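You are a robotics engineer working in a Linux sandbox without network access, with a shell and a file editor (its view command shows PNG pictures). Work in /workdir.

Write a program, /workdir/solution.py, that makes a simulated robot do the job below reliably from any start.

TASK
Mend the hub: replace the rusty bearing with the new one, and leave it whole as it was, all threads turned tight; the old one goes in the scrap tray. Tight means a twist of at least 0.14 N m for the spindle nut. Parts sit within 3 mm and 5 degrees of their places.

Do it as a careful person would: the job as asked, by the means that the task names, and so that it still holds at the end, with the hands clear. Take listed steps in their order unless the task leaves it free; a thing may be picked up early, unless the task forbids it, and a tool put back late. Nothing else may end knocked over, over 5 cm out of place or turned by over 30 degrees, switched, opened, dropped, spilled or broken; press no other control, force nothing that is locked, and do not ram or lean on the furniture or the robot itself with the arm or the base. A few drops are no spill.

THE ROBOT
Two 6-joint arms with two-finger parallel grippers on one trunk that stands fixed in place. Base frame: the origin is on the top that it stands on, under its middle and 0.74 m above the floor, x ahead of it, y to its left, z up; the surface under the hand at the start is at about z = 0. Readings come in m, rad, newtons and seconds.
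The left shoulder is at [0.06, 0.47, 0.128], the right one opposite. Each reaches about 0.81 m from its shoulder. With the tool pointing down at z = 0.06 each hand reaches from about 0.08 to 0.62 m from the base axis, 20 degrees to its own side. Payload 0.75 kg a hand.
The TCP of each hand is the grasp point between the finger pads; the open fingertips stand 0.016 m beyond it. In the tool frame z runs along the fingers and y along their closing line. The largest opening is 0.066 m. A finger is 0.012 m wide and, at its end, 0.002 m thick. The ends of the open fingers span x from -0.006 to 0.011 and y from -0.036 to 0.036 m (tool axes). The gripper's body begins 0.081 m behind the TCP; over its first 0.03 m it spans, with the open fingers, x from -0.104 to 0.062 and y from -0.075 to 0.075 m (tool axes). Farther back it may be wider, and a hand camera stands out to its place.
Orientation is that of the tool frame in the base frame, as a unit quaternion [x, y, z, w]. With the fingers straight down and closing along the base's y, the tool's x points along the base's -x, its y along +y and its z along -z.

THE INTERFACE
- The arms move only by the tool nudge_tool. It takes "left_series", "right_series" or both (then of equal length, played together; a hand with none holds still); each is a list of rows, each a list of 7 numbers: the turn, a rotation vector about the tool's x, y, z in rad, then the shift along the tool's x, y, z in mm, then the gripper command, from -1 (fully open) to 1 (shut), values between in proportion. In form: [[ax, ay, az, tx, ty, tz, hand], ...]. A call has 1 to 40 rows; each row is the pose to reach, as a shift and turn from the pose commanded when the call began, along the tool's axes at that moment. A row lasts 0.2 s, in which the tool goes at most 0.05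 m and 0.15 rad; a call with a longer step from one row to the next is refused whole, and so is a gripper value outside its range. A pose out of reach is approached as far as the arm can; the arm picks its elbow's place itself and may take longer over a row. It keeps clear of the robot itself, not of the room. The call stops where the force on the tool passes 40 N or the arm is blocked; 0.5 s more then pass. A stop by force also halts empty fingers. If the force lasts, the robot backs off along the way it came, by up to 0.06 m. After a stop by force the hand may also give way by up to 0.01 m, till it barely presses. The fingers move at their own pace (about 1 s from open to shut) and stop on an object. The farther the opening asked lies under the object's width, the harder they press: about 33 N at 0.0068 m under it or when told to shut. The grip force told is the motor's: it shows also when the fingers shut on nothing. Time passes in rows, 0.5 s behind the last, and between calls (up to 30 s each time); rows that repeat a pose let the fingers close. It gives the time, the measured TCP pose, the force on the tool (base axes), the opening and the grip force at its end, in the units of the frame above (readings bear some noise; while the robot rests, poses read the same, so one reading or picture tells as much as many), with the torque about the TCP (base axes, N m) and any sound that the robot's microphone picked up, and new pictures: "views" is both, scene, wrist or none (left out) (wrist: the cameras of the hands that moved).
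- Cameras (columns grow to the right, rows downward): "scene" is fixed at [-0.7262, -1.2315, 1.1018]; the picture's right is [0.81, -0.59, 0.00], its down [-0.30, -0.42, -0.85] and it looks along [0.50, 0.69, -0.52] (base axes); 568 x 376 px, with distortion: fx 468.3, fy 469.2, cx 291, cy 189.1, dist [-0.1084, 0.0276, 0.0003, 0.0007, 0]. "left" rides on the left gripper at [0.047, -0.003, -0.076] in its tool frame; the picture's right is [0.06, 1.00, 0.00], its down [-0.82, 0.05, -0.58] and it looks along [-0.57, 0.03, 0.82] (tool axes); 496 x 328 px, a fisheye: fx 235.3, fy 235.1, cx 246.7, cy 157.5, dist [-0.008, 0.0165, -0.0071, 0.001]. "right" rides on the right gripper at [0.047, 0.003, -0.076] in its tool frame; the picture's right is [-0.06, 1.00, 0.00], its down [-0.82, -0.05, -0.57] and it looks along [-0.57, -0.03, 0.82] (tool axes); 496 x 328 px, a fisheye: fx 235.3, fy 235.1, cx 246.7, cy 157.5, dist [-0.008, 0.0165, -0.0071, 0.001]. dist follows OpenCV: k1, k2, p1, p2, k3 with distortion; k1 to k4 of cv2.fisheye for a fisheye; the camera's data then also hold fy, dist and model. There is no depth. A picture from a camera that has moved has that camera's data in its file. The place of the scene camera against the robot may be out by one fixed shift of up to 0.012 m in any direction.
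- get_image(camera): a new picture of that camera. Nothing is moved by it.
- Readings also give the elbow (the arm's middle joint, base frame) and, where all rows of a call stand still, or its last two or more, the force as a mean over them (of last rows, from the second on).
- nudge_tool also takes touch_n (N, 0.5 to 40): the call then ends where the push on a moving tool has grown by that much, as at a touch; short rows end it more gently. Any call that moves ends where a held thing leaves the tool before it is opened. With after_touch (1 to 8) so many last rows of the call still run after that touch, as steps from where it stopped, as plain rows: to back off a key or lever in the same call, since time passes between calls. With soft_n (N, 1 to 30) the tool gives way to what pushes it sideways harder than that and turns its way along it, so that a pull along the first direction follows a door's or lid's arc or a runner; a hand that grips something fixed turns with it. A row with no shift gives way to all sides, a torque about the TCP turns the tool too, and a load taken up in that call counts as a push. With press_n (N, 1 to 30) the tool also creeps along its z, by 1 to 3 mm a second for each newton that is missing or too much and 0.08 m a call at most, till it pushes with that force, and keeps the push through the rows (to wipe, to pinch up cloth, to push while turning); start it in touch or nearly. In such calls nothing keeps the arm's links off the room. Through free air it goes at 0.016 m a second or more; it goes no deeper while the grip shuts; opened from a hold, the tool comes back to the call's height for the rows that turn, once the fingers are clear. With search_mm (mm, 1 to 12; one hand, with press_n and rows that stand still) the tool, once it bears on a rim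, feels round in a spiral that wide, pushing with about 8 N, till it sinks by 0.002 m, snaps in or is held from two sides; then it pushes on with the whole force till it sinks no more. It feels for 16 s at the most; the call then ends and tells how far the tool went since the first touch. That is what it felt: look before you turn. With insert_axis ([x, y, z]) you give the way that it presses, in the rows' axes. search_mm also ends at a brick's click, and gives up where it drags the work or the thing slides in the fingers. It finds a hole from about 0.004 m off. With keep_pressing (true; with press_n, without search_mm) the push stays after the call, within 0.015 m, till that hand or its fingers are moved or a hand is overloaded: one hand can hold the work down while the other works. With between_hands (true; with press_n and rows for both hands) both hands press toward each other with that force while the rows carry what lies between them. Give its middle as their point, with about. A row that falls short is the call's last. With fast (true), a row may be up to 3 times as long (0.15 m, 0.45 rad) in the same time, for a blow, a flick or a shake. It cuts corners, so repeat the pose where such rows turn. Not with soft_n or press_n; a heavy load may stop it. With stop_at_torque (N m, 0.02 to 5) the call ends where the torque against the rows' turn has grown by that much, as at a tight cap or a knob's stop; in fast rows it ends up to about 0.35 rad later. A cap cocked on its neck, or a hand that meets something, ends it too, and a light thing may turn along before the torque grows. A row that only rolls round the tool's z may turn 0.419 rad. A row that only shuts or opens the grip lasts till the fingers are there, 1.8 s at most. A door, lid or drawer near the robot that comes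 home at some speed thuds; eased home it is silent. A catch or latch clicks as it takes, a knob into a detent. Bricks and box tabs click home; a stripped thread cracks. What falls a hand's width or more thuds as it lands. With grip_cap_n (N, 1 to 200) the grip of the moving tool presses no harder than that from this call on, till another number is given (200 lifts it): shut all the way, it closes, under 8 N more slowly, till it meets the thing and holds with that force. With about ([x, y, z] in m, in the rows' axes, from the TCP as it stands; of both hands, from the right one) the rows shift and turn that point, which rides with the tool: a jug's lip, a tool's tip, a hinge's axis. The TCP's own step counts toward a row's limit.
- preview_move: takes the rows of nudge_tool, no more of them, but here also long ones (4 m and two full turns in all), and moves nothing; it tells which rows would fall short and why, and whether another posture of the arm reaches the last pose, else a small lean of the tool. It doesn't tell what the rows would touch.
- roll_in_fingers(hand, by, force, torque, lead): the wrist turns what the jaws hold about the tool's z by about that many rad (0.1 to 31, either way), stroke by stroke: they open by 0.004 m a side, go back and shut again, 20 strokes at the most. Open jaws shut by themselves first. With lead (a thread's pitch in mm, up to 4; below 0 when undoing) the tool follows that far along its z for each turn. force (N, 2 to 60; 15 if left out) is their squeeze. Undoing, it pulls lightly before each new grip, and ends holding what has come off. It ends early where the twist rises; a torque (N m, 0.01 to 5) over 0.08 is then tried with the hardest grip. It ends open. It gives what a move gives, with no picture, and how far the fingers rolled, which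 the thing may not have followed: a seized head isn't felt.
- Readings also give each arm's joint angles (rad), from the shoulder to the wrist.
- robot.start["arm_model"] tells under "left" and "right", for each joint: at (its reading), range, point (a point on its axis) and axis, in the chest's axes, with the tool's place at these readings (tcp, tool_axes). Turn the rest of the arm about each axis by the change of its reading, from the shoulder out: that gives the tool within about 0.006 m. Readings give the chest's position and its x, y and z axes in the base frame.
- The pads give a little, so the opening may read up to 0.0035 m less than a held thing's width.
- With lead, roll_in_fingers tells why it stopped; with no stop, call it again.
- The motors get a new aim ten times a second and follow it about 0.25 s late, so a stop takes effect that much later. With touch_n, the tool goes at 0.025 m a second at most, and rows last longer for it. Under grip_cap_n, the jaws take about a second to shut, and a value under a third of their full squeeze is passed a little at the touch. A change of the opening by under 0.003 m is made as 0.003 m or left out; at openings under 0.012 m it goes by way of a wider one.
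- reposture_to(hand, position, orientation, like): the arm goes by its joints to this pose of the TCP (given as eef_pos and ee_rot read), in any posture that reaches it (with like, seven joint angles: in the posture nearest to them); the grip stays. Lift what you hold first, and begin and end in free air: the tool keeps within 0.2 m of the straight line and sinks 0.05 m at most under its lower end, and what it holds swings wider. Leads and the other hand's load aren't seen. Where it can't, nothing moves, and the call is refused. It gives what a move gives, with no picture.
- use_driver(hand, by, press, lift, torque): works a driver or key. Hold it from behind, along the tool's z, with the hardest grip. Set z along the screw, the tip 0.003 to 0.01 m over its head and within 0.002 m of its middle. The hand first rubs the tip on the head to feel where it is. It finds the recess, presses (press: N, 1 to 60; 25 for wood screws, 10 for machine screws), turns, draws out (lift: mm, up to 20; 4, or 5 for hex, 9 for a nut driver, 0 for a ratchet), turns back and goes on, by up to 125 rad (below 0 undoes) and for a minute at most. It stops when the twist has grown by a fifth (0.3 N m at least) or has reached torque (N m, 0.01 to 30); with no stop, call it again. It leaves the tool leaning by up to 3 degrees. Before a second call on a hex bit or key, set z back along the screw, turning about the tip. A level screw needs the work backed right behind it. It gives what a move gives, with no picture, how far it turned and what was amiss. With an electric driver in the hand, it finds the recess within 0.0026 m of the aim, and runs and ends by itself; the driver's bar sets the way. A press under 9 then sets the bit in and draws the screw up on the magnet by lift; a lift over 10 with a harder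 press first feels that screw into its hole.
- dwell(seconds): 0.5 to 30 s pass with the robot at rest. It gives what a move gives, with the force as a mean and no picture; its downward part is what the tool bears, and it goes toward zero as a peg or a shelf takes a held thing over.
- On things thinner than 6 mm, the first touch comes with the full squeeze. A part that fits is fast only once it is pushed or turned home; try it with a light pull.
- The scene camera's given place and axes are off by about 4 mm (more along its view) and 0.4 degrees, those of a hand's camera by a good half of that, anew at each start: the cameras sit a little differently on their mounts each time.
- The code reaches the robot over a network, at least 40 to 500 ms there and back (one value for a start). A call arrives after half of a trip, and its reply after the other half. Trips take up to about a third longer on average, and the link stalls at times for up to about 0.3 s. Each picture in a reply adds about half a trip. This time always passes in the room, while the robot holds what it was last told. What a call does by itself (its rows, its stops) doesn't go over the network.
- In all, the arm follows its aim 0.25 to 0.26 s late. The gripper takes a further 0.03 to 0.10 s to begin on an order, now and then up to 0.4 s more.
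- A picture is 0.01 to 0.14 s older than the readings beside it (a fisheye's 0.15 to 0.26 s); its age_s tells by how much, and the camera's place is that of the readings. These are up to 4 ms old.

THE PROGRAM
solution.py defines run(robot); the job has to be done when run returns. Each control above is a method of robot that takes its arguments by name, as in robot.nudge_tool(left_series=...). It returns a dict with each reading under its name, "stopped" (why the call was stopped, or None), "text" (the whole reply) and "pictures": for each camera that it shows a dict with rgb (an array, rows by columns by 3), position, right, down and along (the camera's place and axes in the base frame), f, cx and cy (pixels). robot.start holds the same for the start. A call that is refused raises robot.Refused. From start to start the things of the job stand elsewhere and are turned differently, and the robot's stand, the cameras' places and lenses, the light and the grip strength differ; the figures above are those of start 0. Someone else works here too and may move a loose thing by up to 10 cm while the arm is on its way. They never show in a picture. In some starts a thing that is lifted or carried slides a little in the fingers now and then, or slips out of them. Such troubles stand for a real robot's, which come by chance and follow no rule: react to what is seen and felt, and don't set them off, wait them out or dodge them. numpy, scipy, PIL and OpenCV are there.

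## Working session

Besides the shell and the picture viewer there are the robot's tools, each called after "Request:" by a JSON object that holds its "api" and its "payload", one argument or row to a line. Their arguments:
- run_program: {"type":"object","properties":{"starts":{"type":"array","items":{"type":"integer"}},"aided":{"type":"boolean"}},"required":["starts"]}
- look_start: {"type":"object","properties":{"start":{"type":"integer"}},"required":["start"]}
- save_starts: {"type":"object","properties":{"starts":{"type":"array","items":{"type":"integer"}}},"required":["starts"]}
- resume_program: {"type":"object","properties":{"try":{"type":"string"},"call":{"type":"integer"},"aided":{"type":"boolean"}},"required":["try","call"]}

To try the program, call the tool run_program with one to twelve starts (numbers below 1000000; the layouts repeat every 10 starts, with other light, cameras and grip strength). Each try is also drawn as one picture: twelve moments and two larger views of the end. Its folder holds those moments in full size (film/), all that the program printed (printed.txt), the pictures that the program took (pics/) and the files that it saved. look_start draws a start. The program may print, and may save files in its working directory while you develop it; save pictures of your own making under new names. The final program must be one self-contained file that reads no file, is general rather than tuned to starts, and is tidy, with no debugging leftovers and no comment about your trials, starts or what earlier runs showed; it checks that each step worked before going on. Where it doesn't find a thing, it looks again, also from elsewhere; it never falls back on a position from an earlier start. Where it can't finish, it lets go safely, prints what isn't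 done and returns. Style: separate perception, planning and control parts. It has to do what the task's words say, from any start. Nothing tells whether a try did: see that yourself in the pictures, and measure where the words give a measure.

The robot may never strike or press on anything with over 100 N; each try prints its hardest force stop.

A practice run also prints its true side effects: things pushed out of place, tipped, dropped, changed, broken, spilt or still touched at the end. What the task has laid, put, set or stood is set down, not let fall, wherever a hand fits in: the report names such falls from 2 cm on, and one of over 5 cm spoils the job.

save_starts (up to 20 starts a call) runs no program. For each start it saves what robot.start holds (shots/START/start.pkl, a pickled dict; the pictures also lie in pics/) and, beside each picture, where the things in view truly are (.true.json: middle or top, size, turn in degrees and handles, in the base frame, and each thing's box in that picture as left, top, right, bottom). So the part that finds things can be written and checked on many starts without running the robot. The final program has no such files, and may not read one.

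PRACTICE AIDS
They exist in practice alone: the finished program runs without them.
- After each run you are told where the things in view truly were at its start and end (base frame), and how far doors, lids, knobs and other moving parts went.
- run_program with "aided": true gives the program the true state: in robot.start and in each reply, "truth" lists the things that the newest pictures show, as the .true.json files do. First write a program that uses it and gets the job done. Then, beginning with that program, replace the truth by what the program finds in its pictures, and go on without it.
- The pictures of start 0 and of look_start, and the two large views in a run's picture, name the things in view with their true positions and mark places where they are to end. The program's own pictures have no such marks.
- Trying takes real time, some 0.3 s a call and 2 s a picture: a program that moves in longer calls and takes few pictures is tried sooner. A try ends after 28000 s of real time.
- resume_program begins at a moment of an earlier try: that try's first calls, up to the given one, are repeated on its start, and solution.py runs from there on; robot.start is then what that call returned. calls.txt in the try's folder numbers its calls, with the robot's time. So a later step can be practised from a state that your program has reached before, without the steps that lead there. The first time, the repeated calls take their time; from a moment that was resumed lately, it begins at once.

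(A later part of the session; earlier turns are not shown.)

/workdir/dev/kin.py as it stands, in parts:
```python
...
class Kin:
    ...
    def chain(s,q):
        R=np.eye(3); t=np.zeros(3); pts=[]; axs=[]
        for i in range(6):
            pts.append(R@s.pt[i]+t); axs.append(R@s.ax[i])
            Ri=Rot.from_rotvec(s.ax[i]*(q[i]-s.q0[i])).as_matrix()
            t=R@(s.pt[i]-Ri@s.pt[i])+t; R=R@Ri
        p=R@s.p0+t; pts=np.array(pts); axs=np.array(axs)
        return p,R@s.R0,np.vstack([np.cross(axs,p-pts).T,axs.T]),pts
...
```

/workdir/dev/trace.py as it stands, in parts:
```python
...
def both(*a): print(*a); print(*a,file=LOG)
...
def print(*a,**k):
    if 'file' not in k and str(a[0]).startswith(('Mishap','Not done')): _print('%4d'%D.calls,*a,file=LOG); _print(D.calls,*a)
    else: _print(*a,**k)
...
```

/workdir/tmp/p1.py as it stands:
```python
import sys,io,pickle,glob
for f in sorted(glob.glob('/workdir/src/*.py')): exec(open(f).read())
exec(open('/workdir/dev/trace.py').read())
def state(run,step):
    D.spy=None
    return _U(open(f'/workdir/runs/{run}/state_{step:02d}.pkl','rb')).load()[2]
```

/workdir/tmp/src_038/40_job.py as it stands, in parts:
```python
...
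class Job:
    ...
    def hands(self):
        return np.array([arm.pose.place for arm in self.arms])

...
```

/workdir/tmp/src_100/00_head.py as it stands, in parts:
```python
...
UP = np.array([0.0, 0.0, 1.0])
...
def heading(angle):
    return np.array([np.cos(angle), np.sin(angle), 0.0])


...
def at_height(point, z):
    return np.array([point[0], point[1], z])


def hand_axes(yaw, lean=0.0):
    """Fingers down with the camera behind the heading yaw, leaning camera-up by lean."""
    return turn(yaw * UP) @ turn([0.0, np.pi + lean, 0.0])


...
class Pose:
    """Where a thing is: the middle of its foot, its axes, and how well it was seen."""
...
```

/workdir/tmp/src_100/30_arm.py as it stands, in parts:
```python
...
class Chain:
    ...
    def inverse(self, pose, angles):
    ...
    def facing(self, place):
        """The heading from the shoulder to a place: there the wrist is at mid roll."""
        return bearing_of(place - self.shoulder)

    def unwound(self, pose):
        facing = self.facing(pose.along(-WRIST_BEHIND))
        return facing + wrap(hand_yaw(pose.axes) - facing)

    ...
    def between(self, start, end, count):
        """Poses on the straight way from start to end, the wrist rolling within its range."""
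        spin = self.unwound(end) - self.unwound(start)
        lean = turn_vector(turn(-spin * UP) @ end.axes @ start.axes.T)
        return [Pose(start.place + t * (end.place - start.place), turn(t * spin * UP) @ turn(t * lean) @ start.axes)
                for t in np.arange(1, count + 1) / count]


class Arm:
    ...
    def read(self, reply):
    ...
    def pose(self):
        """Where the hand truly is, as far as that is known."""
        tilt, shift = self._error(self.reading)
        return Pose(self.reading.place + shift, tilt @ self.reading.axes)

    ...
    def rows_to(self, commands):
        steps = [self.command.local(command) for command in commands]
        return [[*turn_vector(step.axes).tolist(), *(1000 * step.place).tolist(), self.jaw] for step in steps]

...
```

```bash
cd /workdir && grep -v "^ *[0-9]* *[<>] \(reaches\|grasps\)\|every row" runs/101_start118/trace.txt | cut -c1-190 | sed -n 111,175p; cat dev/vlib.py
```

```text
1067     ~ fit_hub pic 1067 P([133.6  44.5  39.6] tilt 0.2 yaw 33 s0.57) new bearing d[-6.4 -5.5 -5.4] t0 y-156.0 | our-stud hub d[-6.4 -5.5 -0.4] t0 y-98.0
1067    > survey
1077    < survey (   )
1077    ~ find_upright pic 1077 P([218.9 130.    0. ] tilt 0.0 yaw -0 s0.57) d grease cap d[-6.1 -8.  -0.5] t180 y98.0
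1077    > find_changes (   ) cap arr
1077    < find_changes ([220.0, 130.0, 0.0] [315.0, 165.0, 0.0] [110.0, 350.0, 0.0] [90.0, 300.0, 0.0])
1077    > examine cap (P([220. 130.   0.] tilt 0.0 yaw 0 s0.00) P([202.7 130.   27. ] tilt 8 0.02 0.012
1081     . settle n1  l [212.1 149.   92.1] off[ 1.5 -0.9  2.6] F[ 1. -2.  5.] Tz0.02 w0.0656
1086     . settle n1  l [230.2 108.4  90.2] off[ 0.8 -1.7  0.7] F[ 1. -2.  5.] Tz0.05 w0.0656
1087     ~ fit_twice pic 1087 P([219.6 132.   36.2] tilt 0.4 yaw -180 s0.90) 
1087    < examine P([219.6 132.   36.2] tilt 0.4 yaw -180 s0.90)
1087  > mount cap
1087   > fetch cap
1087    > take cap
1087     > reach_for cap
1089      . settle n1  l [216.4 132.9  98. ] off[-0.7  1.4  0.6] F[  6. -12.  -0.] Tz0.05 w0.0656
1090      ~ fit pic 1090 P([220.8 131.8  36.7] tilt 0.5 yaw 180 s0.88) 
1091      . settle n1  l [217.7 131.   63.9] off[-0.6 -0.3  0.8] F[ 1. -2.  5.] Tz0.07 w0.0656
1092      ~ fit pic 1092 P([220.6 131.8  36.5] tilt 0.6 yaw 180 s0.85) 
1094      . settle n2  l [218.4 131.6  29.6] off[0.  0.2 0.9] F[ 2. -1.  6.] Tz-0.01 w0.0656
1094     < reach_for P([220.6 131.8  36.5] tilt 0.6 yaw 180 s0.85)
1095     . jaws n1  l [218.  131.9  28.5] off[-0.4  0.5 -0.2] F[0. 0. 7.] Tz0.01 w0.0467
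1095     > draw_up
1096      > gauge
1097       W red grease cap [0.223, 0.139, 0.035] tilt 180 yaw 98.0 was [0.225, 0.138, 0.018] 98.0
1097       ~ fit_held pic 1097 P([219.6 133.9  53.9] tilt 0.5 yaw 180 s0.62) 
1097    > park
1097     > set_down [190.0, 170.0, 0.0]
1103      . settle n3  l [188.6 173.8  54.8] off[ 1.  -0.2  0.7] F[ 2. -1.  7.] Tz-0.05 w0.0467
1104        .. l [188.8 173.8  49.7] off[ 1.2 -0.2 -0.4] F[ 2. -1.  6.] Tz-0.06 w0.0467
1105        .. l [188.8 173.9  45.7] off[ 1.2 -0.1 -0.4] F[ 1. -1.  7.] Tz-0.01 w0.0467
1106        .. l [188.8 174.   41.6] off[ 1.2  0.  -0.5] F[ 1. -2.  8.] Tz0.02 w0.0467
1107        .. l [188.9 174.4  38.7] off[1.3 0.4 0.6] F[ 1. -1.  8.] Tz-0.01 w0.0467
1108        .. l [189.5 174.2  34.2] off[1.9 0.2 0.1] F[ 0. -1.  7.] Tz0.04 w0.0467
1109        .. l [189.7 175.   30.3] off[2.1 1.  0.2] F[ 2. -2.  7.] Tz0.01 w0.0467
1110        .. l [190.  173.6  28.3] off[ 2.4 -0.4  2.2] F[ 0.  0. 10.] Tz0.04 w0.0467
1111        .. l [191.1 171.   28.3] off[ 3.5 -3.   6.2] F[-1.  0. 16.] Tz0.03 w0.0467
1111      . lower n8 True l [191.1 171.   28.3] off[ 3.5 -3.   6.2] F[-1.  0. 16.] Tz0.03 w0.0467
1111      > let_go
1113       . jaws n1  l [191.7 171.2  28.1] off[ 0.6  0.2 -0.2] F[-2.  2. -2.] Tz0.07 w0.0626
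1114    > take cap
1114     > reach_for cap
1121      . settle n4  l [193.4 169.7 105.5] off[0.5 0.3 0.4] F[-3. -1.  6.] Tz0.07 w0.0656
1122      W red grease cap [0.211, 0.15, 0.018] tilt 180 yaw 166.0 was [0.223, 0.139, 0.035] 98.0
1122      ~ fit pic 1122 P([201.9 184.6  18.8] tilt 80.9 yaw 113 s0.28) 
1122 Mishap: the cap is not where it was.
1122  > recover cap
1127   > locate cap
1127    > examine cap (P([193.9 166.9  -8.1] tilt 0.0 yaw 0 s0.00) P([176.6 166.9  18.9] til 0.02 0.012
1131     . settle n1  l [186.  186.1  81.2] off[ 1.  -1.  -0.2] F[ 1. -2.  6.] Tz-0.04 w0.0656
1136     . settle n1  l [203.  145.   84.5] off[ 0.2 -1.8  3.1] F[ 2. -2.  6.] Tz0.06 w0.0656
1137     ~ fit_twice pic 1137 P([204.4 144.5  27.5] tilt 0.0 yaw -180 s0.18) 
1137    < examine P([204.4 144.5  27.5] tilt 0.0 yaw -180 s0.18)
1137    > see_studs
1141     . settle n1  l [133.6  41.8 181.2] off[-0.3 -0.   0.2] F[  4. -16.   4.] Tz-0.01 w0.0656
1142     ~ fit_hub pic 1142 P([133.8  44.3  39.8] tilt 0.2 yaw 33 s0.57) new bearing d[-6.2 -5.7 -5.2] t0 y-156.0 | our-stud hub d[-6.2 -5.7 -0.2] t0 y-98.0
1142    > survey
1152    < survey (   )
1152    ~ find_upright pic 1152 P([207.3 142.7   0. ] tilt 0.0 yaw 0 s0.57) d grease cap d[-3.7 -7.3 -0.5] t180 y166.0
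1152    > find_changes (   ) cap arr
1152    < find_changes ([205.0, 140.0, 0.0] [310.0, 165.0, 0.0] [105.0, 340.0, 0.0] [85.0, 300.0, 0.0])
1152    > examine cap (P([205. 140.   0.] tilt 0.0 yaw 0 s0.00) P([187.7 140.   27. ] tilt 8 0.02 0.012
1156     . settle n1  l [196.5 160.4  91.3] off[0.3 0.2 1.8] F[ 1. -2.  6.] Tz0.00 w0.0656
1161     . settle n1  l [213.7 118.9  91.9] off[-0.2 -1.   2.4] F[ 1. -2.  5.] Tz0.07 w0.0656
1162     ~ fit_twice pic 1162 P([206.2 143.4  36.4] tilt 0.5 yaw 180 s0.88) 
import sys,json,glob,pickle,os
for f in sorted(glob.glob('/workdir/src/[012]*.py')): exec(open(f).read())
np.set_printoptions(precision=4, suppress=True, linewidth=200)
def loadpic(f):
    d=json.load(open(f[:-4]+'.json')); d['rgb']=cv2.imread(f)[:,:,::-1].copy(); return d
def draw(pic,view,items,S=3,gamma=0.7,box=None,txt=''):
    im=(255*(pic['rgb'][:,:,::-1]/255.)**gamma).astype(np.uint8).copy()
    im[view.usable<0.5]=im[view.usable<0.5]*0.7+np.array([50,0,0])
    im=cv2.resize(im,None,fx=S,fy=S,interpolation=cv2.INTER_CUBIC); allp=[]
    for shape,pose in items:
        _,px,n=outline_in(view,shape,pose); off,w=nearest_edges(view,px,n,2.); allp.append(px)
        for u,o,ww in zip(px,off,w):
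            if np.abs(u).max()<3000: cv2.circle(im,tuple(int(round((v+.5)*S-.5)) for v in u),1,(0,255,0) if ww>0.3 and abs(o)<0.9 else (0,0,255),-1 if S>2 else 0)
    if box is not None:
        c=(np.vstack(allp).min(0)+np.vstack(allp).max(0))/2; h,w_=pic['rgb'].shape[:2]
        x=int(np.clip(c[0]-box/2,0,w_-box)); y=int(np.clip(c[1]-box/2,0,h-box)); im=im[int(y*S):int(y*S)+int(box*S),int(x*S):int(x*S)+int(box*S)].copy()
    cv2.putText(im,txt,(3,14),0,0.45,(0,255,255),1)
    return im
def sheet(ims,cols,out='/workdir/tmp/m.png'):
    h=max(i.shape[0] for i in ims); w=max(i.shape[1] for i in ims)
    ims=[cv2.copyMakeBorder(i,0,h-i.shape[0],0,w-i.shape[1],0) for i in ims]
    while len(ims)%cols: ims.append(ims[0]*0)
    cv2.imwrite(out,np.vstack([np.hstack(ims[i:i+cols]) for i in range(0,len(ims),cols)]))
def shapefit(make,theta,obs,spread,iters=6,fixed=(),sig=0.003):
    """obs: list of [view,pose]; fits shared shape parameters and the poses."""
    from scipy.optimize import least_squares
    names=[k for k in theta if k not in fixed]; th0=dict(theta); priors=[p for v,p in obs]
    for it in range(iters):
        sh=make(**theta); data=[]
        for v,p in obs:
            seen=sh.visible((v.camera.place-p.place)@p.axes); _,px,n=outline_in(v,sh,p); off,w=nearest_edges(v,px,n,3. if it<2 else 2. if it<4 else 1.5)
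            data.append((seen,px+off[:,None]*n,n,np.sqrt(w)))
        def res(x):
            s=make(**{**theta,**{k:theta[k]+x[i]*1e-3 for i,k in enumerate(names)}}); out=[[(theta[k]+x[i]*1e-3-th0[k])/sig for i,k in enumerate(names)]]
            for j,((v,p),(seen,tg,n,w)) in enumerate(zip(obs,data)):
                d=x[len(names)+6*j:][:6]*[1e-3,1e-3,1e-3,1e-2,1e-2,1e-2]; q=Pose(p.place+d[:3],turn(d[3:])@p.axes)
                out+=[w*((v.project(q.apply(s.points[seen]))-tg)*n).sum(1), np.r_[q.place-priors[j].place,turn_vector(q.axes@priors[j].axes.T)]/spread*0.5]
            return np.concatenate(out)
        x=least_squares(res,np.zeros(len(names)+6*len(obs)),loss='soft_l1',f_scale=0.5,max_nfev=8,diff_step=None).x
        theta={**theta,**{k:theta[k]+x[i]*1e-3 for i,k in enumerate(names)}}
        for j,o in enumerate(obs):
            d=x[len(names)+6*j:][:6]*[1e-3,1e-3,1e-3,1e-2,1e-2,1e-2]; o[1]=Pose(o[1].place+d[:3],turn(d[3:])@o[1].axes)
    print({k:round(v,4) for k,v in theta.items()})
    return theta
_M={}
def toolpose(r,side): return Pose(np.array(r[side+'_eef_pos']),Rotation.from_quat(r[side+'_ee_rot']).as_matrix())
def mount0(side,start=0):
    if (side,start) not in _M:
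        S=pickle.load(open(f'/workdir/shots/{start}/start.pkl','rb')); t=toolpose(S,side); c=View(S['pictures'][side]).camera
        nom=Pose(t.axes.T@(c.place-t.place),t.axes.T@c.axes); _M[side,start]=(nom,calibrate_mount(S['pictures'][side],nom,0.066))
    return _M[side,start]
def oldlog(run):
    """views of the first dev harness (start 0)"""
    out=[]
    for tag,r in pickle.load(open(f'/workdir/runs/{run}/log.pkl','rb')):
        for side,pic in r['pictures'].items():
            if side=='scene' : continue
            nom,m=mount0(side); c=View(pic).camera; Rt=c.axes@nom.axes.T; t=Pose(c.place-Rt@nom.place,Rt)
            v=View(pic,Pose(t.apply(m.place),t.axes@m.axes)); w=r.get(side+'_gripper_width',0.066)
            for o in finger_outlines(w): v.hide(t.apply(o))
            v.tool=t; v.pic=pic; v.side=side; v.truth={x['name']:x for x in r.get('truth') or [] if 'centre' in x}; out.append(v)
            if len(r['pictures'])>1: break
    return out
def survey_views(run):
    out=[]
    for o in pickle.load(open(f'/workdir/runs/{run}/views.pkl','rb')):
        t=Pose(**o['pose']); v=View(o['pic'],t.carry(Pose(**o['mount'])))
        for ol in finger_outlines(o['w']): v.hide(t.apply(ol))
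        v.tool=t; v.pic=o['pic']; v.side=o['side']; v.tag=o['tag']; v.truth={x['name']:x for x in o['truth'] or [] if 'centre' in x}; out.append(v)
    return out
_C={}
def cast_of(f):
    side='left' if 'left' in os.path.basename(f) else 'right'; g=os.path.dirname(f)+f'/000_{side}.png'
    if g not in _C: _C[g]=colour_cast(loadpic(g),mount0(side)[1],0.066)
    return _C[g]
def logged(run):
    """fits.pkl entries with their views (picture files are numbered call + pictures so far)"""
    files=sorted((f for f in glob.glob(run+'/pics/*.png') if not os.path.basename(f).startswith('000')),key=lambda f:int(os.path.basename(f).split('_')[0]))
    nums=[int(os.path.basename(f).split('_')[0]) for f in files]
    calls=[int(l.split()[0]) for l in open(run+'/calls.txt') if 'get_image' in l][-len(files):]
    at=dict(zip(calls,files))
    for e in pickle.load(open(run+'/fits.pkl','rb')):
        if e['pic'] not in at: continue
        pic=loadpic(at[e['pic']]); v=View(pic,Pose(**e['camera']),cast_of(at[e['pic']])); v.usable=np.unpackbits(e['usable'])[:v.usable.size].reshape(v.usable.shape).astype(np.float32); v.pic=pic
        yield e,v

def twice(run):
    """fit_twice entries with their two views"""
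    files=sorted((f for f in glob.glob(run+'/pics/*.png') if not os.path.basename(f).startswith('000')),key=lambda f:int(os.path.basename(f).split('_')[0]))
    at=dict(enumerate(f for f in files if 'scene' not in f)); parts={p.name:p for p in (CAP,NUT,WASHER,OUTER,HUB,SPACER,RUSTY,FRESH)}
    for e in pickle.load(open(run+'/fits.pkl','rb')):
        if e['name']!='fit_twice' or 'usables' not in e or max(e['pics']) not in at: continue
        vs=[]
        for c,cam,u in zip(e['pics'],e['cameras'],e['usables']):
            pic=loadpic(at[c]); v=View(pic,Pose(**cam),cast_of(at[c])); v.usable=np.unpackbits(u)[:v.usable.size].reshape(v.usable.shape).astype(np.float32); v.pic=pic; vs.append(v)
        yield e,vs,parts[e['part']],[Pose(**g) for g in e['guesses']]
```

```bash
cd /workdir && grep "grasps\|reaches" runs/101_start118/trace.txt | cut -c1-170 | sed -n 1,50p; grep -n "def P\b\|def fmt\|tilt" dev/trace.py | head; grep -n "def hand_axes" -A8 src/*.py; grep -n "def tilt" -A4 src/*.py
```

```text
 904      > grasps left cap P([287.7 171.4   1.8] tilt 0.0 yaw 0 s0.58) 0.066 ()
 904      < grasps ((-0.395 -0.75) (-0.134 -0.75) (-0.657 -0.75) (-3.275 0.3))
 904      > reaches P([283.4 173.2  27.9] tilt 43.0 yaw 157 s0.00)
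 905      < reaches True
 928      > grasps left cap P([288.3 171.8  35.2] tilt 0.5 yaw 180 s0.90) 0.066 (arr)
 928      < grasps ((0.13 -0.75) (-3.273 0.6) (-3.011 0.6) (-0.132 -0.75))
 928      > reaches P([283.6 171.2  26.4] tilt 43.0 yaw -173 s0.00)
 929      < reaches False
 929      > reaches P([280.9 172.7  24.1] tilt 34.4 yaw -8 s0.00)
 930      < reaches True
 957      > grasps left cap P([206.3 195.6  21.1] tilt 80.9 yaw 114 s0.00) 0.066 ()
 957      < grasps ((-1.158 -0.35) (-1.158 0) (-1.158 0.3) (-1.158 0.6))
 957      > reaches P([213.3 179.7  25.3] tilt 20.1 yaw 114 s0.00)
 958      < reaches False
 958      > reaches P([214.3 177.5  24.9] tilt 0.0 yaw 114 s0.00)
 959      < reaches False
 959      > reaches P([215.  175.9  23.8] tilt 17.2 yaw 114 s0.00)
 960      < reaches False
 960      > reaches P([215.6 174.5  22.3] tilt 34.4 yaw 114 s0.00)
 961      < reaches False
 961      > reaches P([212.2 182.2  24.8] tilt 43.0 yaw 114 s0.00)
 962      < reaches True
1007      > grasps left cap P([216.6 194.   29.4] tilt 82.2 yaw 117 s0.49) 0.066 (arr)
1007      < grasps ((-1.1 -0.35) (-1.1 0) (-1.1 -0.75) (-1.1 0.3))
1007      > reaches P([224.5 178.5  34. ] tilt 20.1 yaw 117 s0.00)
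1008      < reaches True
1039      > grasps left cap P([185.8 182.3  23.8] tilt 80.9 yaw 114 s0.00) 0.066 ()
1039      < grasps ((-1.158 -0.35) (-1.158 0) (-1.158 -0.75) (-1.158 0.3))
1039      > reaches P([192.8 166.4  28. ] tilt 20.1 yaw 114 s0.00)
1040      < reaches False
1040      > reaches P([193.8 164.2  27.6] tilt 0.0 yaw 114 s0.00)
1041      < reaches False
1041      > reaches P([191.7 168.9  27.5] tilt 43.0 yaw 114 s0.00)
1042      < reaches True
1087      > grasps left cap P([219.6 132.   36.2] tilt 0.4 yaw -180 s0.90) 0.066 (arr)
1087      < grasps ((-2.962 0) (0.965 0) (0.703 0) (1.227 0))
1087      > reaches P([217.1 131.5  28.2] tilt 0.0 yaw 10 s0.00)
1088      < reaches True
1114      > grasps left cap P([187.  182.7  18.9] tilt 80.9 yaw 114 s0.00) 0.066 ()
1114      < grasps ((-1.158 -0.35) (-1.158 0) (-1.158 -0.75) (-1.158 0.3))
1114      > reaches P([194.  166.8  23.1] tilt 20.1 yaw 114 s0.00)
1115      < reaches False
1115      > reaches P([194.9 164.6  22.6] tilt 0.0 yaw 114 s0.00)
1116      < reaches False
1116      > reaches P([192.9 169.3  22.6] tilt 43.0 yaw 114 s0.00)
1117      < reaches True
1162      > grasps left cap P([206.2 143.4  36.4] tilt 0.5 yaw 180 s0.88) 0.066 (arr)
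1162      < grasps ((-1.673 -0.35) (0.683 0) (-1.935 -0.35) (1.207 0))
1162      > reaches P([206.3 144.1  28.7] tilt 20.1 yaw 84 s0.00)
1163      < reaches True
16:        if o is None or norm(np.subtract(t['centre'],o['centre']))>0.0015 or abs(t['tilt']-o['tilt'])>2 or ('hub' in n or 'tray' in n) and abs(wrap(t['yaw']-o['yaw'],360))>1.5:
17:            if o is not None: say('W',n,t['centre'],'tilt',t['tilt'],'yaw',t['yaw'],'was',o['centre'],o['yaw'])
40:    if isinstance(x,Pose): return 'P(%s tilt %.1f yaw %.0f s%.2f)'%(mm(x.place),np.degrees(min(x.tilt,np.pi-x.tilt)),np.degrees(x.yaw),x.score)
54:        if norm(foot-p.place)<0.022 and 'tray' not in n: out.append('%s d%s t%s y%s'%(n[-12:],mm(p.place-foot),t['tilt'],t['yaw']))
src/00_head.py:65:def hand_axes(yaw, lean=0.0):
src/00_head.py-66-    """Fingers down with the camera behind the heading yaw, leaning camera-up by lean."""
src/00_head.py-67-    return turn(yaw * UP) @ turn([0.0, np.pi + lean, 0.0])
src/00_head.py-68-
src/00_head.py-69-
src/00_head.py-70-def hand_yaw(axes):
src/00_head.py-71-    return bearing_of(axes[:, 1]) - np.pi / 2
src/00_head.py-72-
src/00_head.py-73-
src/00_head.py:103:    def tilt(self):
src/00_head.py-104-        return float(np.arccos(np.clip(self.axes[2, 2], -1, 1)))
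src/00_head.py-105-
src/00_head.py-106-
src/00_head.py-107-def best_of(poses):
```

```bash
cd /workdir && awk '$1>=957 && $1<=967' runs/101_start118/trace.txt | cut -c1-420 | head -40; grep -n "def reaches" -A16 src/30_arm.py; sed -n 1,110p src/30_arm.py
```

```text
 957    > take cap
 957     > reach_for cap
 957      > grasps left cap P([206.3 195.6  21.1] tilt 80.9 yaw 114 s0.00) 0.066 ()
 957      < grasps ((-1.158 -0.35) (-1.158 0) (-1.158 0.3) (-1.158 0.6))
 957      > reaches P([213.3 179.7  25.3] tilt 20.1 yaw 114 s0.00)
 958      < reaches False
 958      > reaches P([214.3 177.5  24.9] tilt 0.0 yaw 114 s0.00)
 959      < reaches False
 959      > reaches P([215.  175.9  23.8] tilt 17.2 yaw 114 s0.00)
 960      < reaches False
 960      > reaches P([215.6 174.5  22.3] tilt 34.4 yaw 114 s0.00)
 961      < reaches False
 961      > reaches P([212.2 182.2  24.8] tilt 43.0 yaw 114 s0.00)
 962       !! None every row is in reach
 962      < reaches True
 967 Mishap: the left hand does not get to its place.
 967  > recover cap
161:    def reaches(self, goal):
162-        """Whether the hand gets down to a goal without the arm meeting the robot itself."""
163-        way = self.chain.between(self.pose, Pose(at_height(goal.place, 0.2), goal.axes), 4)
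164-        reply = self.robot.preview_move(**{self.side + "_series": self.rows_to([*way, goal])})
165-        return "fall short" not in reply["text"]
166-
167-    def lead(self, goal, step=0.03):
168-        """Carry the command on to a goal, whether or not the hand has followed so far."""
169-        return lead_together({self: goal}, step)
170-
171-    def move(self, goal, step=0.03):
172-        self.anchor()
173-        if not self.lead(goal, step):
174-            raise Trouble(f"the {self.side} arm was stopped on its way: {self.stopped}")
175-
176-    def settle(self, goal, within=0.0008, step=0.03):
177-        """Move till the hand is read at the goal. Stuck joints slip in jumps, so each new try has a run-up."""


# ----------------------------------------------------------------- control

JOINTS = [0, 1, 3, 4, 5, 6]
BORNE = 20.0


class Trouble(Exception):
    """A step did not work."""


def leans(hand):
    return bool(hand.axes[2, 2] > -0.96)


class Chain:
    """The kinematics of one arm."""

    def __init__(self, model, chest):
        self.zero = np.array(model["at"])[JOINTS]
        self.points = chest.apply(np.array(model["point"])[JOINTS])
        axes = np.array(model["axis"])[JOINTS] @ chest.axes.T
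        self.axes = axes / np.linalg.norm(axes, axis=1, keepdims=True)
        self.tool = chest.carry(Pose(np.array(model["tcp"]),
                                     Rotation.from_matrix(np.transpose(model["tool_axes"])).as_matrix()))
        self.shoulder = self.points[1]

    def forward(self, angles):
        """The tool's pose and its Jacobian."""
        link, points, axes = Pose(np.zeros(3)), [], []
        for point, axis, angle in zip(self.points, self.axes, angles - self.zero):
            points.append(link.apply(point))
            axes.append(link.axes @ axis)
            spin = turn(axis * angle)
            link = link.carry(Pose(point - spin @ point, spin))
        tool = link.carry(self.tool)
        return tool, np.vstack([np.cross(axes, tool.place - points).T, np.transpose(axes)])

    def inverse(self, pose, angles):
        for _ in range(40):
            tool, jacobian = self.forward(angles)
            error = np.r_[pose.place - tool.place, turn_vector(pose.axes @ tool.axes.T)]
            if norm(error) < 1e-6:
                break
            step = np.linalg.solve(jacobian.T @ jacobian + 1e-6 * np.eye(6), jacobian.T @ error)
            angles = angles + step * min(1.0, 0.3 / np.abs(step).max())
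        return angles

    def facing(self, place):
        """The heading from the shoulder to a place: there the wrist is at mid roll."""
        return bearing_of(place - self.shoulder)

    def unwound(self, pose):
        facing = self.facing(pose.along(-WRIST_BEHIND))
        return facing + wrap(hand_yaw(pose.axes) - facing)

    def rows_needed(self, start, end, step):
        spin = self.unwound(end) - self.unwound(start)
        lean = norm(turn_vector(end.axes @ (turn(spin * UP) @ start.axes).T))
        return int(np.ceil(max(norm(end.place - start.place) / step, np.hypot(spin, lean) / 0.11, 1)))

    def between(self, start, end, count):
        """Poses on the straight way from start to end, the wrist rolling within its range."""
        spin = self.unwound(end) - self.unwound(start)
        lean = turn_vector(turn(-spin * UP) @ end.axes @ start.axes.T)
        return [Pose(start.place + t * (end.place - start.place), turn(t * spin * UP) @ turn(t * lean) @ start.axes)
                for t in np.arange(1, count + 1) / count]


class Arm:
    """One arm. Its joints stick within a band round their command, which it leads them by."""

    def __init__(self, robot, side):
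        self.robot, self.side = robot, side
        self.outward = 1 if side == "left" else -1
        start = robot.start
        self.chain = Chain(start["arm_model"][side],
                           Pose(np.array(start["chest position"]), np.transpose(start["chest axes"])))
        self.errors = {}
        self.edge = np.full(6, 0.5)
        self.jaw = -1.0
        self.heard = ""
        self.read(start)
        self.anchor()
        picture = start["pictures"][side]
        self.mount = calibrate_mount(picture, self.reading.local(camera_of(picture)), self.opening)
        self.cast = colour_cast(picture, self.mount, self.opening)

    def read(self, reply):
        self.stopped = reply.get("stopped")
        self.heard += " ".join(line for line in reply.get("text", "").splitlines() if line.startswith("heard"))
        self.reading = Pose(np.array(reply[self.side + "_eef_pos"], float),
                            Rotation.from_quat(reply[self.side + "_ee_rot"]).as_matrix())
        angles = np.array(reply[self.side + "_joint angles"], float)[JOINTS]
        self.angles = self.chain.inverse(self.reading, angles)
        self.opening = reply[self.side + "_gripper_width"]
        self.force = np.array(reply[self.side + "_contact_force"], float)
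        self.torque = np.array(reply[self.side + "_torque"], float)

    def _error(self, pose):
        """What puts a reading right, as learnt with the hand upright or leaning like this."""
        tilt, shift = self.errors.get(leans(pose), self.errors.get(not leans(pose), np.zeros((2, 3))))
        return turn(turn(self.chain.facing(pose.place) * UP) @ tilt), shift

    @property
    def pose(self):
        """Where the hand truly is, as far as that is known."""
        tilt, shift = self._error(self.reading)
        return Pose(self.reading.place + shift, tilt @ self.reading.axes)
```

```bash
cd /workdir && cat dev/exp.py; sed -n 110,302p src/30_arm.py; sed -n 50,66p runs/101_start118/calls.txt | cut -c1-200; ls runs/101_start118 | head -20
```

```text
"""exp.py RUN STEP FILE : program = src + trace + FILE (defines exp(job)); job state from step STEP, arms re-read from robot.start"""
import sys,glob,base64,zlib
src=''.join(open(f).read() for f in sorted(glob.glob('/workdir/src/*.py'))); a=sys.argv[1:]
resume=base64.b64encode(zlib.compress(open(f'/workdir/runs/{a[0]}/state_{int(a[1]):02d}.pkl','rb').read())).decode()
src+=open('/workdir/dev/trace.py').read()+f'\nRESUME={resume!r}\nLAST=99\n'+open(a[2]).read()+'''
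def truth(*words,cam='scene'):
    p=D.spy.get_image(camera=cam)
    for t in p.get('truth',[]):
        if 'centre' in t and any(w in t['name'] for w in words): both('   T',t['name'],t['centre'],'tilt',t['tilt'],'yaw',t['yaw'])
def run(robot):
    D.spy=Spy(robot)
    first,D.calls,job=_U(io.BytesIO(zlib.decompress(base64.b64decode(RESUME)))).load()
    D.job=job
    for a in job.hands:
        a.read(robot.start); a.anchor(); a.jaw=1.0 if robot.start[a.side+'_grasp_force']>10 else float(np.clip(1-2*a.opening/FULL_OPENING,-1,1))
    try: exp(job)
    except Exception: both('=== CRASH',traceback.format_exc()[-300:])
    pickle.dump(D.log,open('fits.pkl','wb'))
'''
open('/workdir/solution.py','w').write(src); compile(src,'s','exec')
        return Pose(self.reading.place + shift, tilt @ self.reading.axes)

    def levelled(self, upright):
        """Where an upright thing stands that the camera saw leaning."""
        fix = turn_between(upright.axes[:, 2], UP)
        return Pose(self.pose.place + fix @ (upright.place - self.pose.place), fix @ upright.axes, upright.score)

    def calibrate(self, upright, place):
        """Learn the hand's errors from how its camera saw an upright thing at a known place."""
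        tilt, shift = self._error(self.reading)
        tilt = turn_vector(turn_between(upright.axes[:, 2], UP) @ tilt)
        shift = shift + place - self.levelled(upright).place
        self.errors[leans(self.reading)] = turn(-self.chain.facing(self.reading.place) * UP) @ tilt, shift
        self.anchor()

    def _led(self, angles):
        """The command that holds the joints at these angles, each at its edge of the band."""
        reach = apart(self.chain.forward(angles)[0].along(-WRIST_BEHIND), self.chain.shoulder)
        width = np.array([2, 8 + 66 * reach, 11, 2.5, 6, 2]) * 1e-3
        middle = np.array([0, -3 - 42 * reach, 3, 8, -4, 0]) * 1e-3
        return self.chain.forward(angles + middle + (self.edge - 0.5) * width)[0]

    def anchor(self):
        """Take the hand to stand free where it is read."""
        self.planned = self.angles
        self.command = self._led(self.angles)
        self.aim = self.pose

    def ends_of_way(self, goal):
        """The planned pose and the goal, both as they would be read."""
        self.aim = goal
        tilt, shift = self._error(goal)
        return self.chain.forward(self.planned)[0], Pose(goal.place - shift, tilt.T @ goal.axes)

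    def commands_along(self, poses):
        commands, angles = [], self.planned
        for pose in poses:
            angles = self.chain.inverse(pose, angles)
            moving = np.abs(angles - self.planned) > 0.0012
            self.edge = np.where(moving, angles > self.planned, self.edge)
            self.planned = np.where(moving, angles, self.planned)
            commands.append(self._led(self.planned))
        return commands

    def rows_to(self, commands):
        steps = [self.command.local(command) for command in commands]
        return [[*turn_vector(step.axes).tolist(), *(1000 * step.place).tolist(), self.jaw] for step in steps]

    def call(self, rows, **options):
        return send({self: rows}, **options)

    def reaches(self, goal):
        """Whether the hand gets down to a goal without the arm meeting the robot itself."""
        way = self.chain.between(self.pose, Pose(at_height(goal.place, 0.2), goal.axes), 4)
        reply = self.robot.preview_move(**{self.side + "_series": self.rows_to([*way, goal])})
        return "fall short" not in reply["text"]

    def lead(self, goal, step=0.03):
        """Carry the command on to a goal, whether or not the hand has followed so far."""
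        return lead_together({self: goal}, step)

    def move(self, goal, step=0.03):
        self.anchor()
        if not self.lead(goal, step):
            raise Trouble(f"the {self.side} arm was stopped on its way: {self.stopped}")

    def settle(self, goal, within=0.0008, step=0.03):
        """Move till the hand is read at the goal. Stuck joints slip in jumps, so each new try has a run-up."""
        self.move(goal, step)
        for _ in range(4):
            off = goal.local(self.pose)
            if self.force[2] > BORNE:
                self.ease()
                break
            if norm(off.place * [1, 1, 0.5]) < within and norm(turn_vector(off.axes)) < 12 * within:
                break
            self.anchor()
            commands, nearer = [], self.chain.between(self.pose, goal, 4)[2 if norm(off.place) < 0.003 else 3]
            for pose in (nearer.shifted(0.012 * UP), nearer):
                ends = self.ends_of_way(pose)
                commands += self.commands_along(self.chain.between(*ends, max(self.chain.rows_needed(*ends, step), 3)))
                commands.append(commands[-1])
            if not play({self: commands[:-1]}):
                raise Trouble(f"the {self.side} arm was stopped: {self.stopped}")
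        if norm(self.pose.place - goal.place) > 0.006 + 2 * within:
            raise Trouble(f"the {self.side} hand does not get to its place")

    def ease(self):
        """Take the strain off a hand that bears on something."""
        ease_together([self])

    def set_jaws(self, opening):
        self.jaw = float(np.clip(1 - 2 * opening / FULL_OPENING, -1, 1))

    def jaws(self, opening):
        self.set_jaws(opening)
        self.call([[0.0] * 6 + [self.jaw]] * 2)

    def lower(self, z, step=0.004):
        """Go straight down to a height; True if the hand comes to bear on something before."""
        return lower_together([self], self.aim.place[2] - z, step)

    def feel_down(self):
        """Press lightly and circle, till the hand sinks past the rim that has caught it."""
        down = self.reading.axes.T @ -UP
        self.call([[0.0] * 6 + [self.jaw]] * 3, press_n=8, search_mm=3, insert_axis=down.tolist())
        self.anchor()

    def roll(self, angle, pace=0.4, **options):
        """Turn the wrist alone, anticlockwise from above; False if it was stopped."""
        steps = int(np.ceil(abs(angle) / pace))
        for first in range(0, steps, 36):
            count = min(steps - first, 36)
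            rows = [[0.0, 0.0, -angle * min(k, count) / steps, 0.0, 0.0, 0.0, self.jaw] for k in range(1, count + 3)]
            if not self.call(rows, **options):
                return False
        self.edge[5] = angle > 0
        self.anchor()
        return True

    def look(self):
        picture = self.robot.get_image(camera=self.side)["pictures"][self.side]
        view = View(picture, self.pose.carry(self.mount), self.cast)
        for outline in finger_outlines(self.opening):
            view.hide(self.pose.apply(outline))
        return view


def send(rows, **options):
    """One call with rows for one arm or both; False if it was stopped or refused."""
    arms = list(rows)
    robot = arms[0].robot
    try:
        reply = robot.nudge_tool(**{arm.side + "_series": rows[arm] for arm in arms}, **options)
    except robot.Refused as refusal:
        reply = {**robot.dwell(seconds=0.5), "stopped": str(refusal)}
    for arm in arms:
        arm.read(reply)
        if arm.stopped:
            arm.edge = np.full(6, 0.5)
            arm.anchor()
    return not reply["stopped"]


def play(commands):
    """Send equally long lists of commands to the arms; False if they were stopped."""
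    if any(norm(poses[0].place - arm.command.place) > 0.04 for arm, poses in commands.items()):
        commands = {arm: arm.chain.between(arm.command, poses[0], 2) + poses[1:] for arm, poses in commands.items()}
    for first in range(0, len(next(iter(commands.values()))), 38):
        rows = {}
        for arm, poses in commands.items():
            batch = poses[first:first + 38]
            rows[arm], arm.command = arm.rows_to(batch + batch[-1:] * 2), batch[-1]
        if not send(rows):
            return False
    return True


def lead_through(stages, step):
    """Carry the commands of the arms on through one set of goals after the other."""
    commands = {arm: [] for arm in stages[0]}
    for goals in stages:
        ways = {arm: arm.ends_of_way(goal) for arm, goal in goals.items()}
        count = max(arm.chain.rows_needed(*ends, step) for arm, ends in ways.items())
        for arm, ends in ways.items():
            commands[arm] += arm.commands_along(arm.chain.between(*ends, count))
    return play(commands)


def lead_together(goals, step):
    return lead_through([goals], step)


def ease_together(arms):
    commands = {}
    for arm in arms:
        arm.edge, arm.planned, arm.aim = np.full(6, 0.5), arm.angles, arm.pose
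        commands[arm] = arm.chain.between(arm.command, arm._led(arm.angles), 4)
    play(commands)


def lower_together(arms, depth, step):
    """Go down by a depth in steps; True as soon as the hands lag and the force has grown."""
    least_lag = least_force = np.inf
    for _ in range(int(np.ceil(depth / step))):
        if not lead_together({arm: arm.aim.shifted(-step * UP) for arm in arms}, 0.003):
            return True
        lag = np.mean([arm.pose.place[2] - arm.aim.place[2] for arm in arms])
        force = np.mean([arm.force[2] for arm in arms])
        if force - least_force > 3.5 and lag - least_lag > 0.003 or force > np.clip(least_force + 5.5, 11.5, BORNE):
            return True
        least_lag, least_force = min(least_lag + 0.0004, lag), min(least_force + 0.5, force)
    return False
50 95.4 s nudge_tool
51 96.6 s nudge_tool
52 96.7 s get_image
53 98.1 s nudge_tool
54 104.5 s nudge_tool
55 106.9 s nudge_tool
56 107.0 s get_image
57 109.5 s nudge_tool
58 109.6 s get_image
59 112.5 s nudge_tool
60 112.5 s get_image
61 115.4 s nudge_tool
62 115.5 s get_image
63 119.1 s nudge_tool
64 122.7 s nudge_tool
65 126.3 s nudge_tool
66 127.9 s nudge_tool
calls.txt
film
film.png
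fits.pkl
pics
printed.txt
solution.py
state_19.pkl
trace.txt
```

```bash
cd /workdir && cat > tmp/e1.py <<'EOF'
def exp(job):
    h=job.hands[0]; both('pose',fmt(h.pose) if 'fmt' in globals() else h.pose.place, h.angles.round(2), h.chain.unwound(h.pose)-h.chain.facing(h.pose.place))
    for lean in (-0.75,-0.35,0,0.3,0.6):
        for z in (0.025,0.035):
            goal=Pose(np.array([0.214,0.178,z]),hand_axes(-1.158,lean))
            way = h.chain.between(h.pose, Pose(at_height(goal.place, 0.2), goal.axes), 4)
            r=h.robot.preview_move(left_series=h.rows_to([*way, goal]))
            both(lean,z,r['text'][:330].replace('\n',' '))
EOF
python3 dev/exp.py 100_start118 19 tmp/e1.py; awk '$1>=955 && $1<=968' runs/101_start118/calls.txt | cut -c1-150
```

```text
955 1708.5 s nudge_tool
956 1709.6 s nudge_tool
957 1711.6 s nudge_tool
958 1711.8 s preview_move
959 1711.9 s preview_move
960 1712.0 s preview_move
961 1712.0 s preview_move
962 1712.1 s preview_move
963 1713.0 s nudge_tool
964 1713.8 s nudge_tool
965 1714.6 s nudge_tool
966 1715.4 s nudge_tool
967 1716.4 s nudge_tool
968 1718.2 s nudge_tool
```

Request:
{"api": "resume_program", "payload": {
  "try": "101_start118",
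  "call": 957,
  "aided": true
}}

```text
start 118: the program ran to its end; ended at 1712 s after 10 calls; force stops 0; side effects: none; picture: runs/102_start118/film.png
truly, at the start (base frame, m): new bearing middle [0.133, -0.157, 0.008], turned -139.0 degrees; four-stud hub middle [0.14, 0.05, 0.076], turned -90.0 degrees; red grease cap middle [0.14, 0.05, 0.125], turned -90.0 degrees; scrap tray top [0.139, 0.296, 0.004], turned -63.0 degrees; scrap tray middle [0.139, 0.296, 0.014], turned -63.0 degrees
truly, at the end (base frame, m): four-stud hub middle [0.14, 0.05, 0.076], turned -98.0 degrees; small outer bearing middle [0.14, 0.05, 0.098], turned -143.0 degrees; spindle washer middle [0.14, 0.05, 0.108], turned -76.0 degrees; spindle nut middle [0.14, 0.05, 0.118], turned -77.0 degrees; red grease cap middle [0.229, 0.182, 0.024], turned 175.0 degrees; rusty bearing middle [0.143, 0.3, 0.012], turned -76.0 degrees; scrap tray top [0.139, 0.296, 0.004], turned -63.0 degrees; scrap tray middle [0.139, 0.296, 0.014], turned -63.0 degrees; hub leaflet middle [0.398, 0.047, 0.133], turned -101.0 degrees
pose [0.2108 0.1856 0.0702] [ 1.11 -0.27  2.68 -2.53  0.08  2.52] -0.0036241517326998096
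-0.75 0.025 left hand would fall short: row 1, 2, 3, 4, 5 (row 1: the arm can't take that pose from this posture; short by 0.026 m and 0.052 rad; another posture of the arm reaches the last pose)
-0.75 0.035 left hand would fall short: row 1, 2, 3, 4, 5 (row 1: the arm can't take that pose from this posture; short by 0.026 m and 0.052 rad; another posture of the arm reaches the last pose)
-0.35 0.025 left hand would fall short: row 4, 5 (row 4: joint 4 at its end (1 is at the shoulder); short by 0.032 m and 0.105 rad; another posture of the arm reaches the last pose)
-0.35 0.035 left hand would fall short: row 4, 5 (row 4: joint 4 at its end (1 is at the shoulder); short by 0.032 m and 0.105 rad; another posture of the arm reaches the last pose)
0 0.025 left hand would fall short: row 1, 2, 3, 4, 5 (row 1: joint 4, 6 at its end (1 is at the shoulder); short by 0.008 m and 0.07 rad; another posture of the arm reaches the last pose)
0 0.035 left hand would fall short: row 1, 2, 3, 4, 5 (row 1: joint 4, 6 at its end (1 is at the shoulder); short by 0.008 m and 0.07 rad; another posture of the arm reaches the last pose)
0.3 0.025 left hand would fall short: row 1, 2, 3, 4, 5 (row 1: joint 4, 6 at its end (1 is at the shoulder); short by 0.006 m and 0.07 rad; another posture of the arm reaches the last pose)
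0.3 0.035 left hand would fall short: row 1, 2, 3, 4, 5 (row 1: joint 4, 6 at its end (1 is at the shoulder); short by 0.006 m and 0.07 rad; another posture of the arm reaches the last pose)
0.6 0.025 left hand would fall short: row 1, 2, 3, 4, 5 (row 1: joint 4, 6 at its end (1 is at the shoulder); short by 0.006 m and 0.07 rad; another posture of the arm reaches the last pose)
0.6 0.035 left hand would fall short: row 1, 2, 3, 4, 5 (row 1: joint 4, 6 at its end (1 is at the shoulder); short by 0.006 m and 0.07 rad; another posture of the arm reaches the last pose)
```

```bash
cd /workdir && cat > tmp/t10.py <<'EOF'
exec(open('tmp/p1.py').read())
np.set_printoptions(precision=2,suppress=True,linewidth=200)
S=pickle.load(open('shots/0/start.pkl','rb')); print(np.array(S['arm_model']['left']['range']))
J=state('100_start118',19); h=J.hands[0]; c=h.chain
import time
for out in (0.22,0.33,0.45):
  p=c.shoulder*[1,1,0]+out*heading(-1.1)+0.025*UP
  for roll in (0,45,90,135):
    row=[]
    for lean in (-0.75,-0.35,0,0.6):
        t=time.time(); a=c.inverse(Pose(p,hand_axes(-1.1+np.radians(roll),lean)),c.zero); t=time.time()-t
        row.append(str(a[1:]))
    print(out,roll,*row)
print(t)
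EOF
python3 tmp/t10.py
```

```text
[[-3.05  3.05]
 [-1.82  1.22]
 [ 0.    0.  ]
 [ 0.03  3.11]
 [-3.05  3.05]
 [-1.83  2.2 ]
 [-3.05  3.05]]
0.22 0 [-0.45  3.03 -0.   -0.18 -0.  ] [-0.38  2.76  0.    0.42 -0.  ] [-0.18  2.52  0.    0.8  -0.  ] [ 0.23  2.15  0.    1.36 -0.  ]
0.22 45 [-0.16  2.79 -1.18  0.82  2.42] [-0.28  2.67 -0.52  0.64  1.47] [-0.18  2.52  0.    0.8   0.78] [0.17 2.24 0.3  1.28 0.36]
0.22 90 [ 0.11  2.44 -0.69  1.15  2.59] [-0.11  2.5  -0.43  0.9   2.17] [-0.18  2.52  0.    0.8   1.57] [0.01 2.47 0.62 1.05 0.68]
0.22 135 [ 0.27  2.17 -0.33  1.39  2.83] [ 0.01  2.36 -0.22  1.07  2.67] [-0.18  2.52  0.    0.8   2.36] [-0.24  2.76  0.99  0.71  1.04]
0.33 0 [-0.05  2.67 -0.   -0.22 -0.  ] [-0.02  2.4   0.    0.42 -0.  ] [ 0.14  2.13  0.    0.88 -0.  ] [ 0.5   1.68  0.    1.56 -0.  ]
0.33 45 [ 0.09  2.46 -1.28  0.72  2.25] [ 0.05  2.31 -0.49  0.64  1.33] [0.14 2.13 0.   0.88 0.78] [0.44 1.8  0.32 1.43 0.46]
0.33 90 [ 0.33  2.07 -0.74  1.2   2.41] [ 0.18  2.12 -0.42  0.96  2.04] [0.14 2.13 0.   0.87 1.57] [0.27 2.09 0.64 1.1  0.85]
0.33 135 [ 0.53  1.72 -0.37  1.57  2.71] [ 0.3   1.94 -0.23  1.2   2.6 ] [0.14 2.13 0.   0.87 2.36] [0.05 2.41 1.02 0.63 1.21]
0.45 0 [ 0.23  2.24 -0.   -0.08 -0.  ] [ 0.3   1.94  0.    0.56 -0.  ] [ 0.46  1.61  0.    1.07 -0.  ] [ 0.91  0.92  0.    1.91 -0.  ]
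0.45 45 [ 0.35  2.03 -1.16  0.7   1.96] [ 0.36  1.84 -0.4   0.77  1.17] [0.46 1.61 0.   1.07 0.78] [0.79 1.14 0.35 1.7  0.59]
0.45 90 [ 0.61  1.55 -0.74  1.32  2.18] [ 0.5   1.6  -0.38  1.13  1.9 ] [0.46 1.61 0.   1.07 1.57] [0.56 1.57 0.62 1.24 1.05]
0.45 135 [ 0.89  1.01 -0.42  1.86  2.54] [ 0.64  1.35 -0.22  1.43  2.51] [0.46 1.61 0.   1.07 2.36] [0.34 1.97 0.86 0.68 1.49]
0.005788326263427734
```

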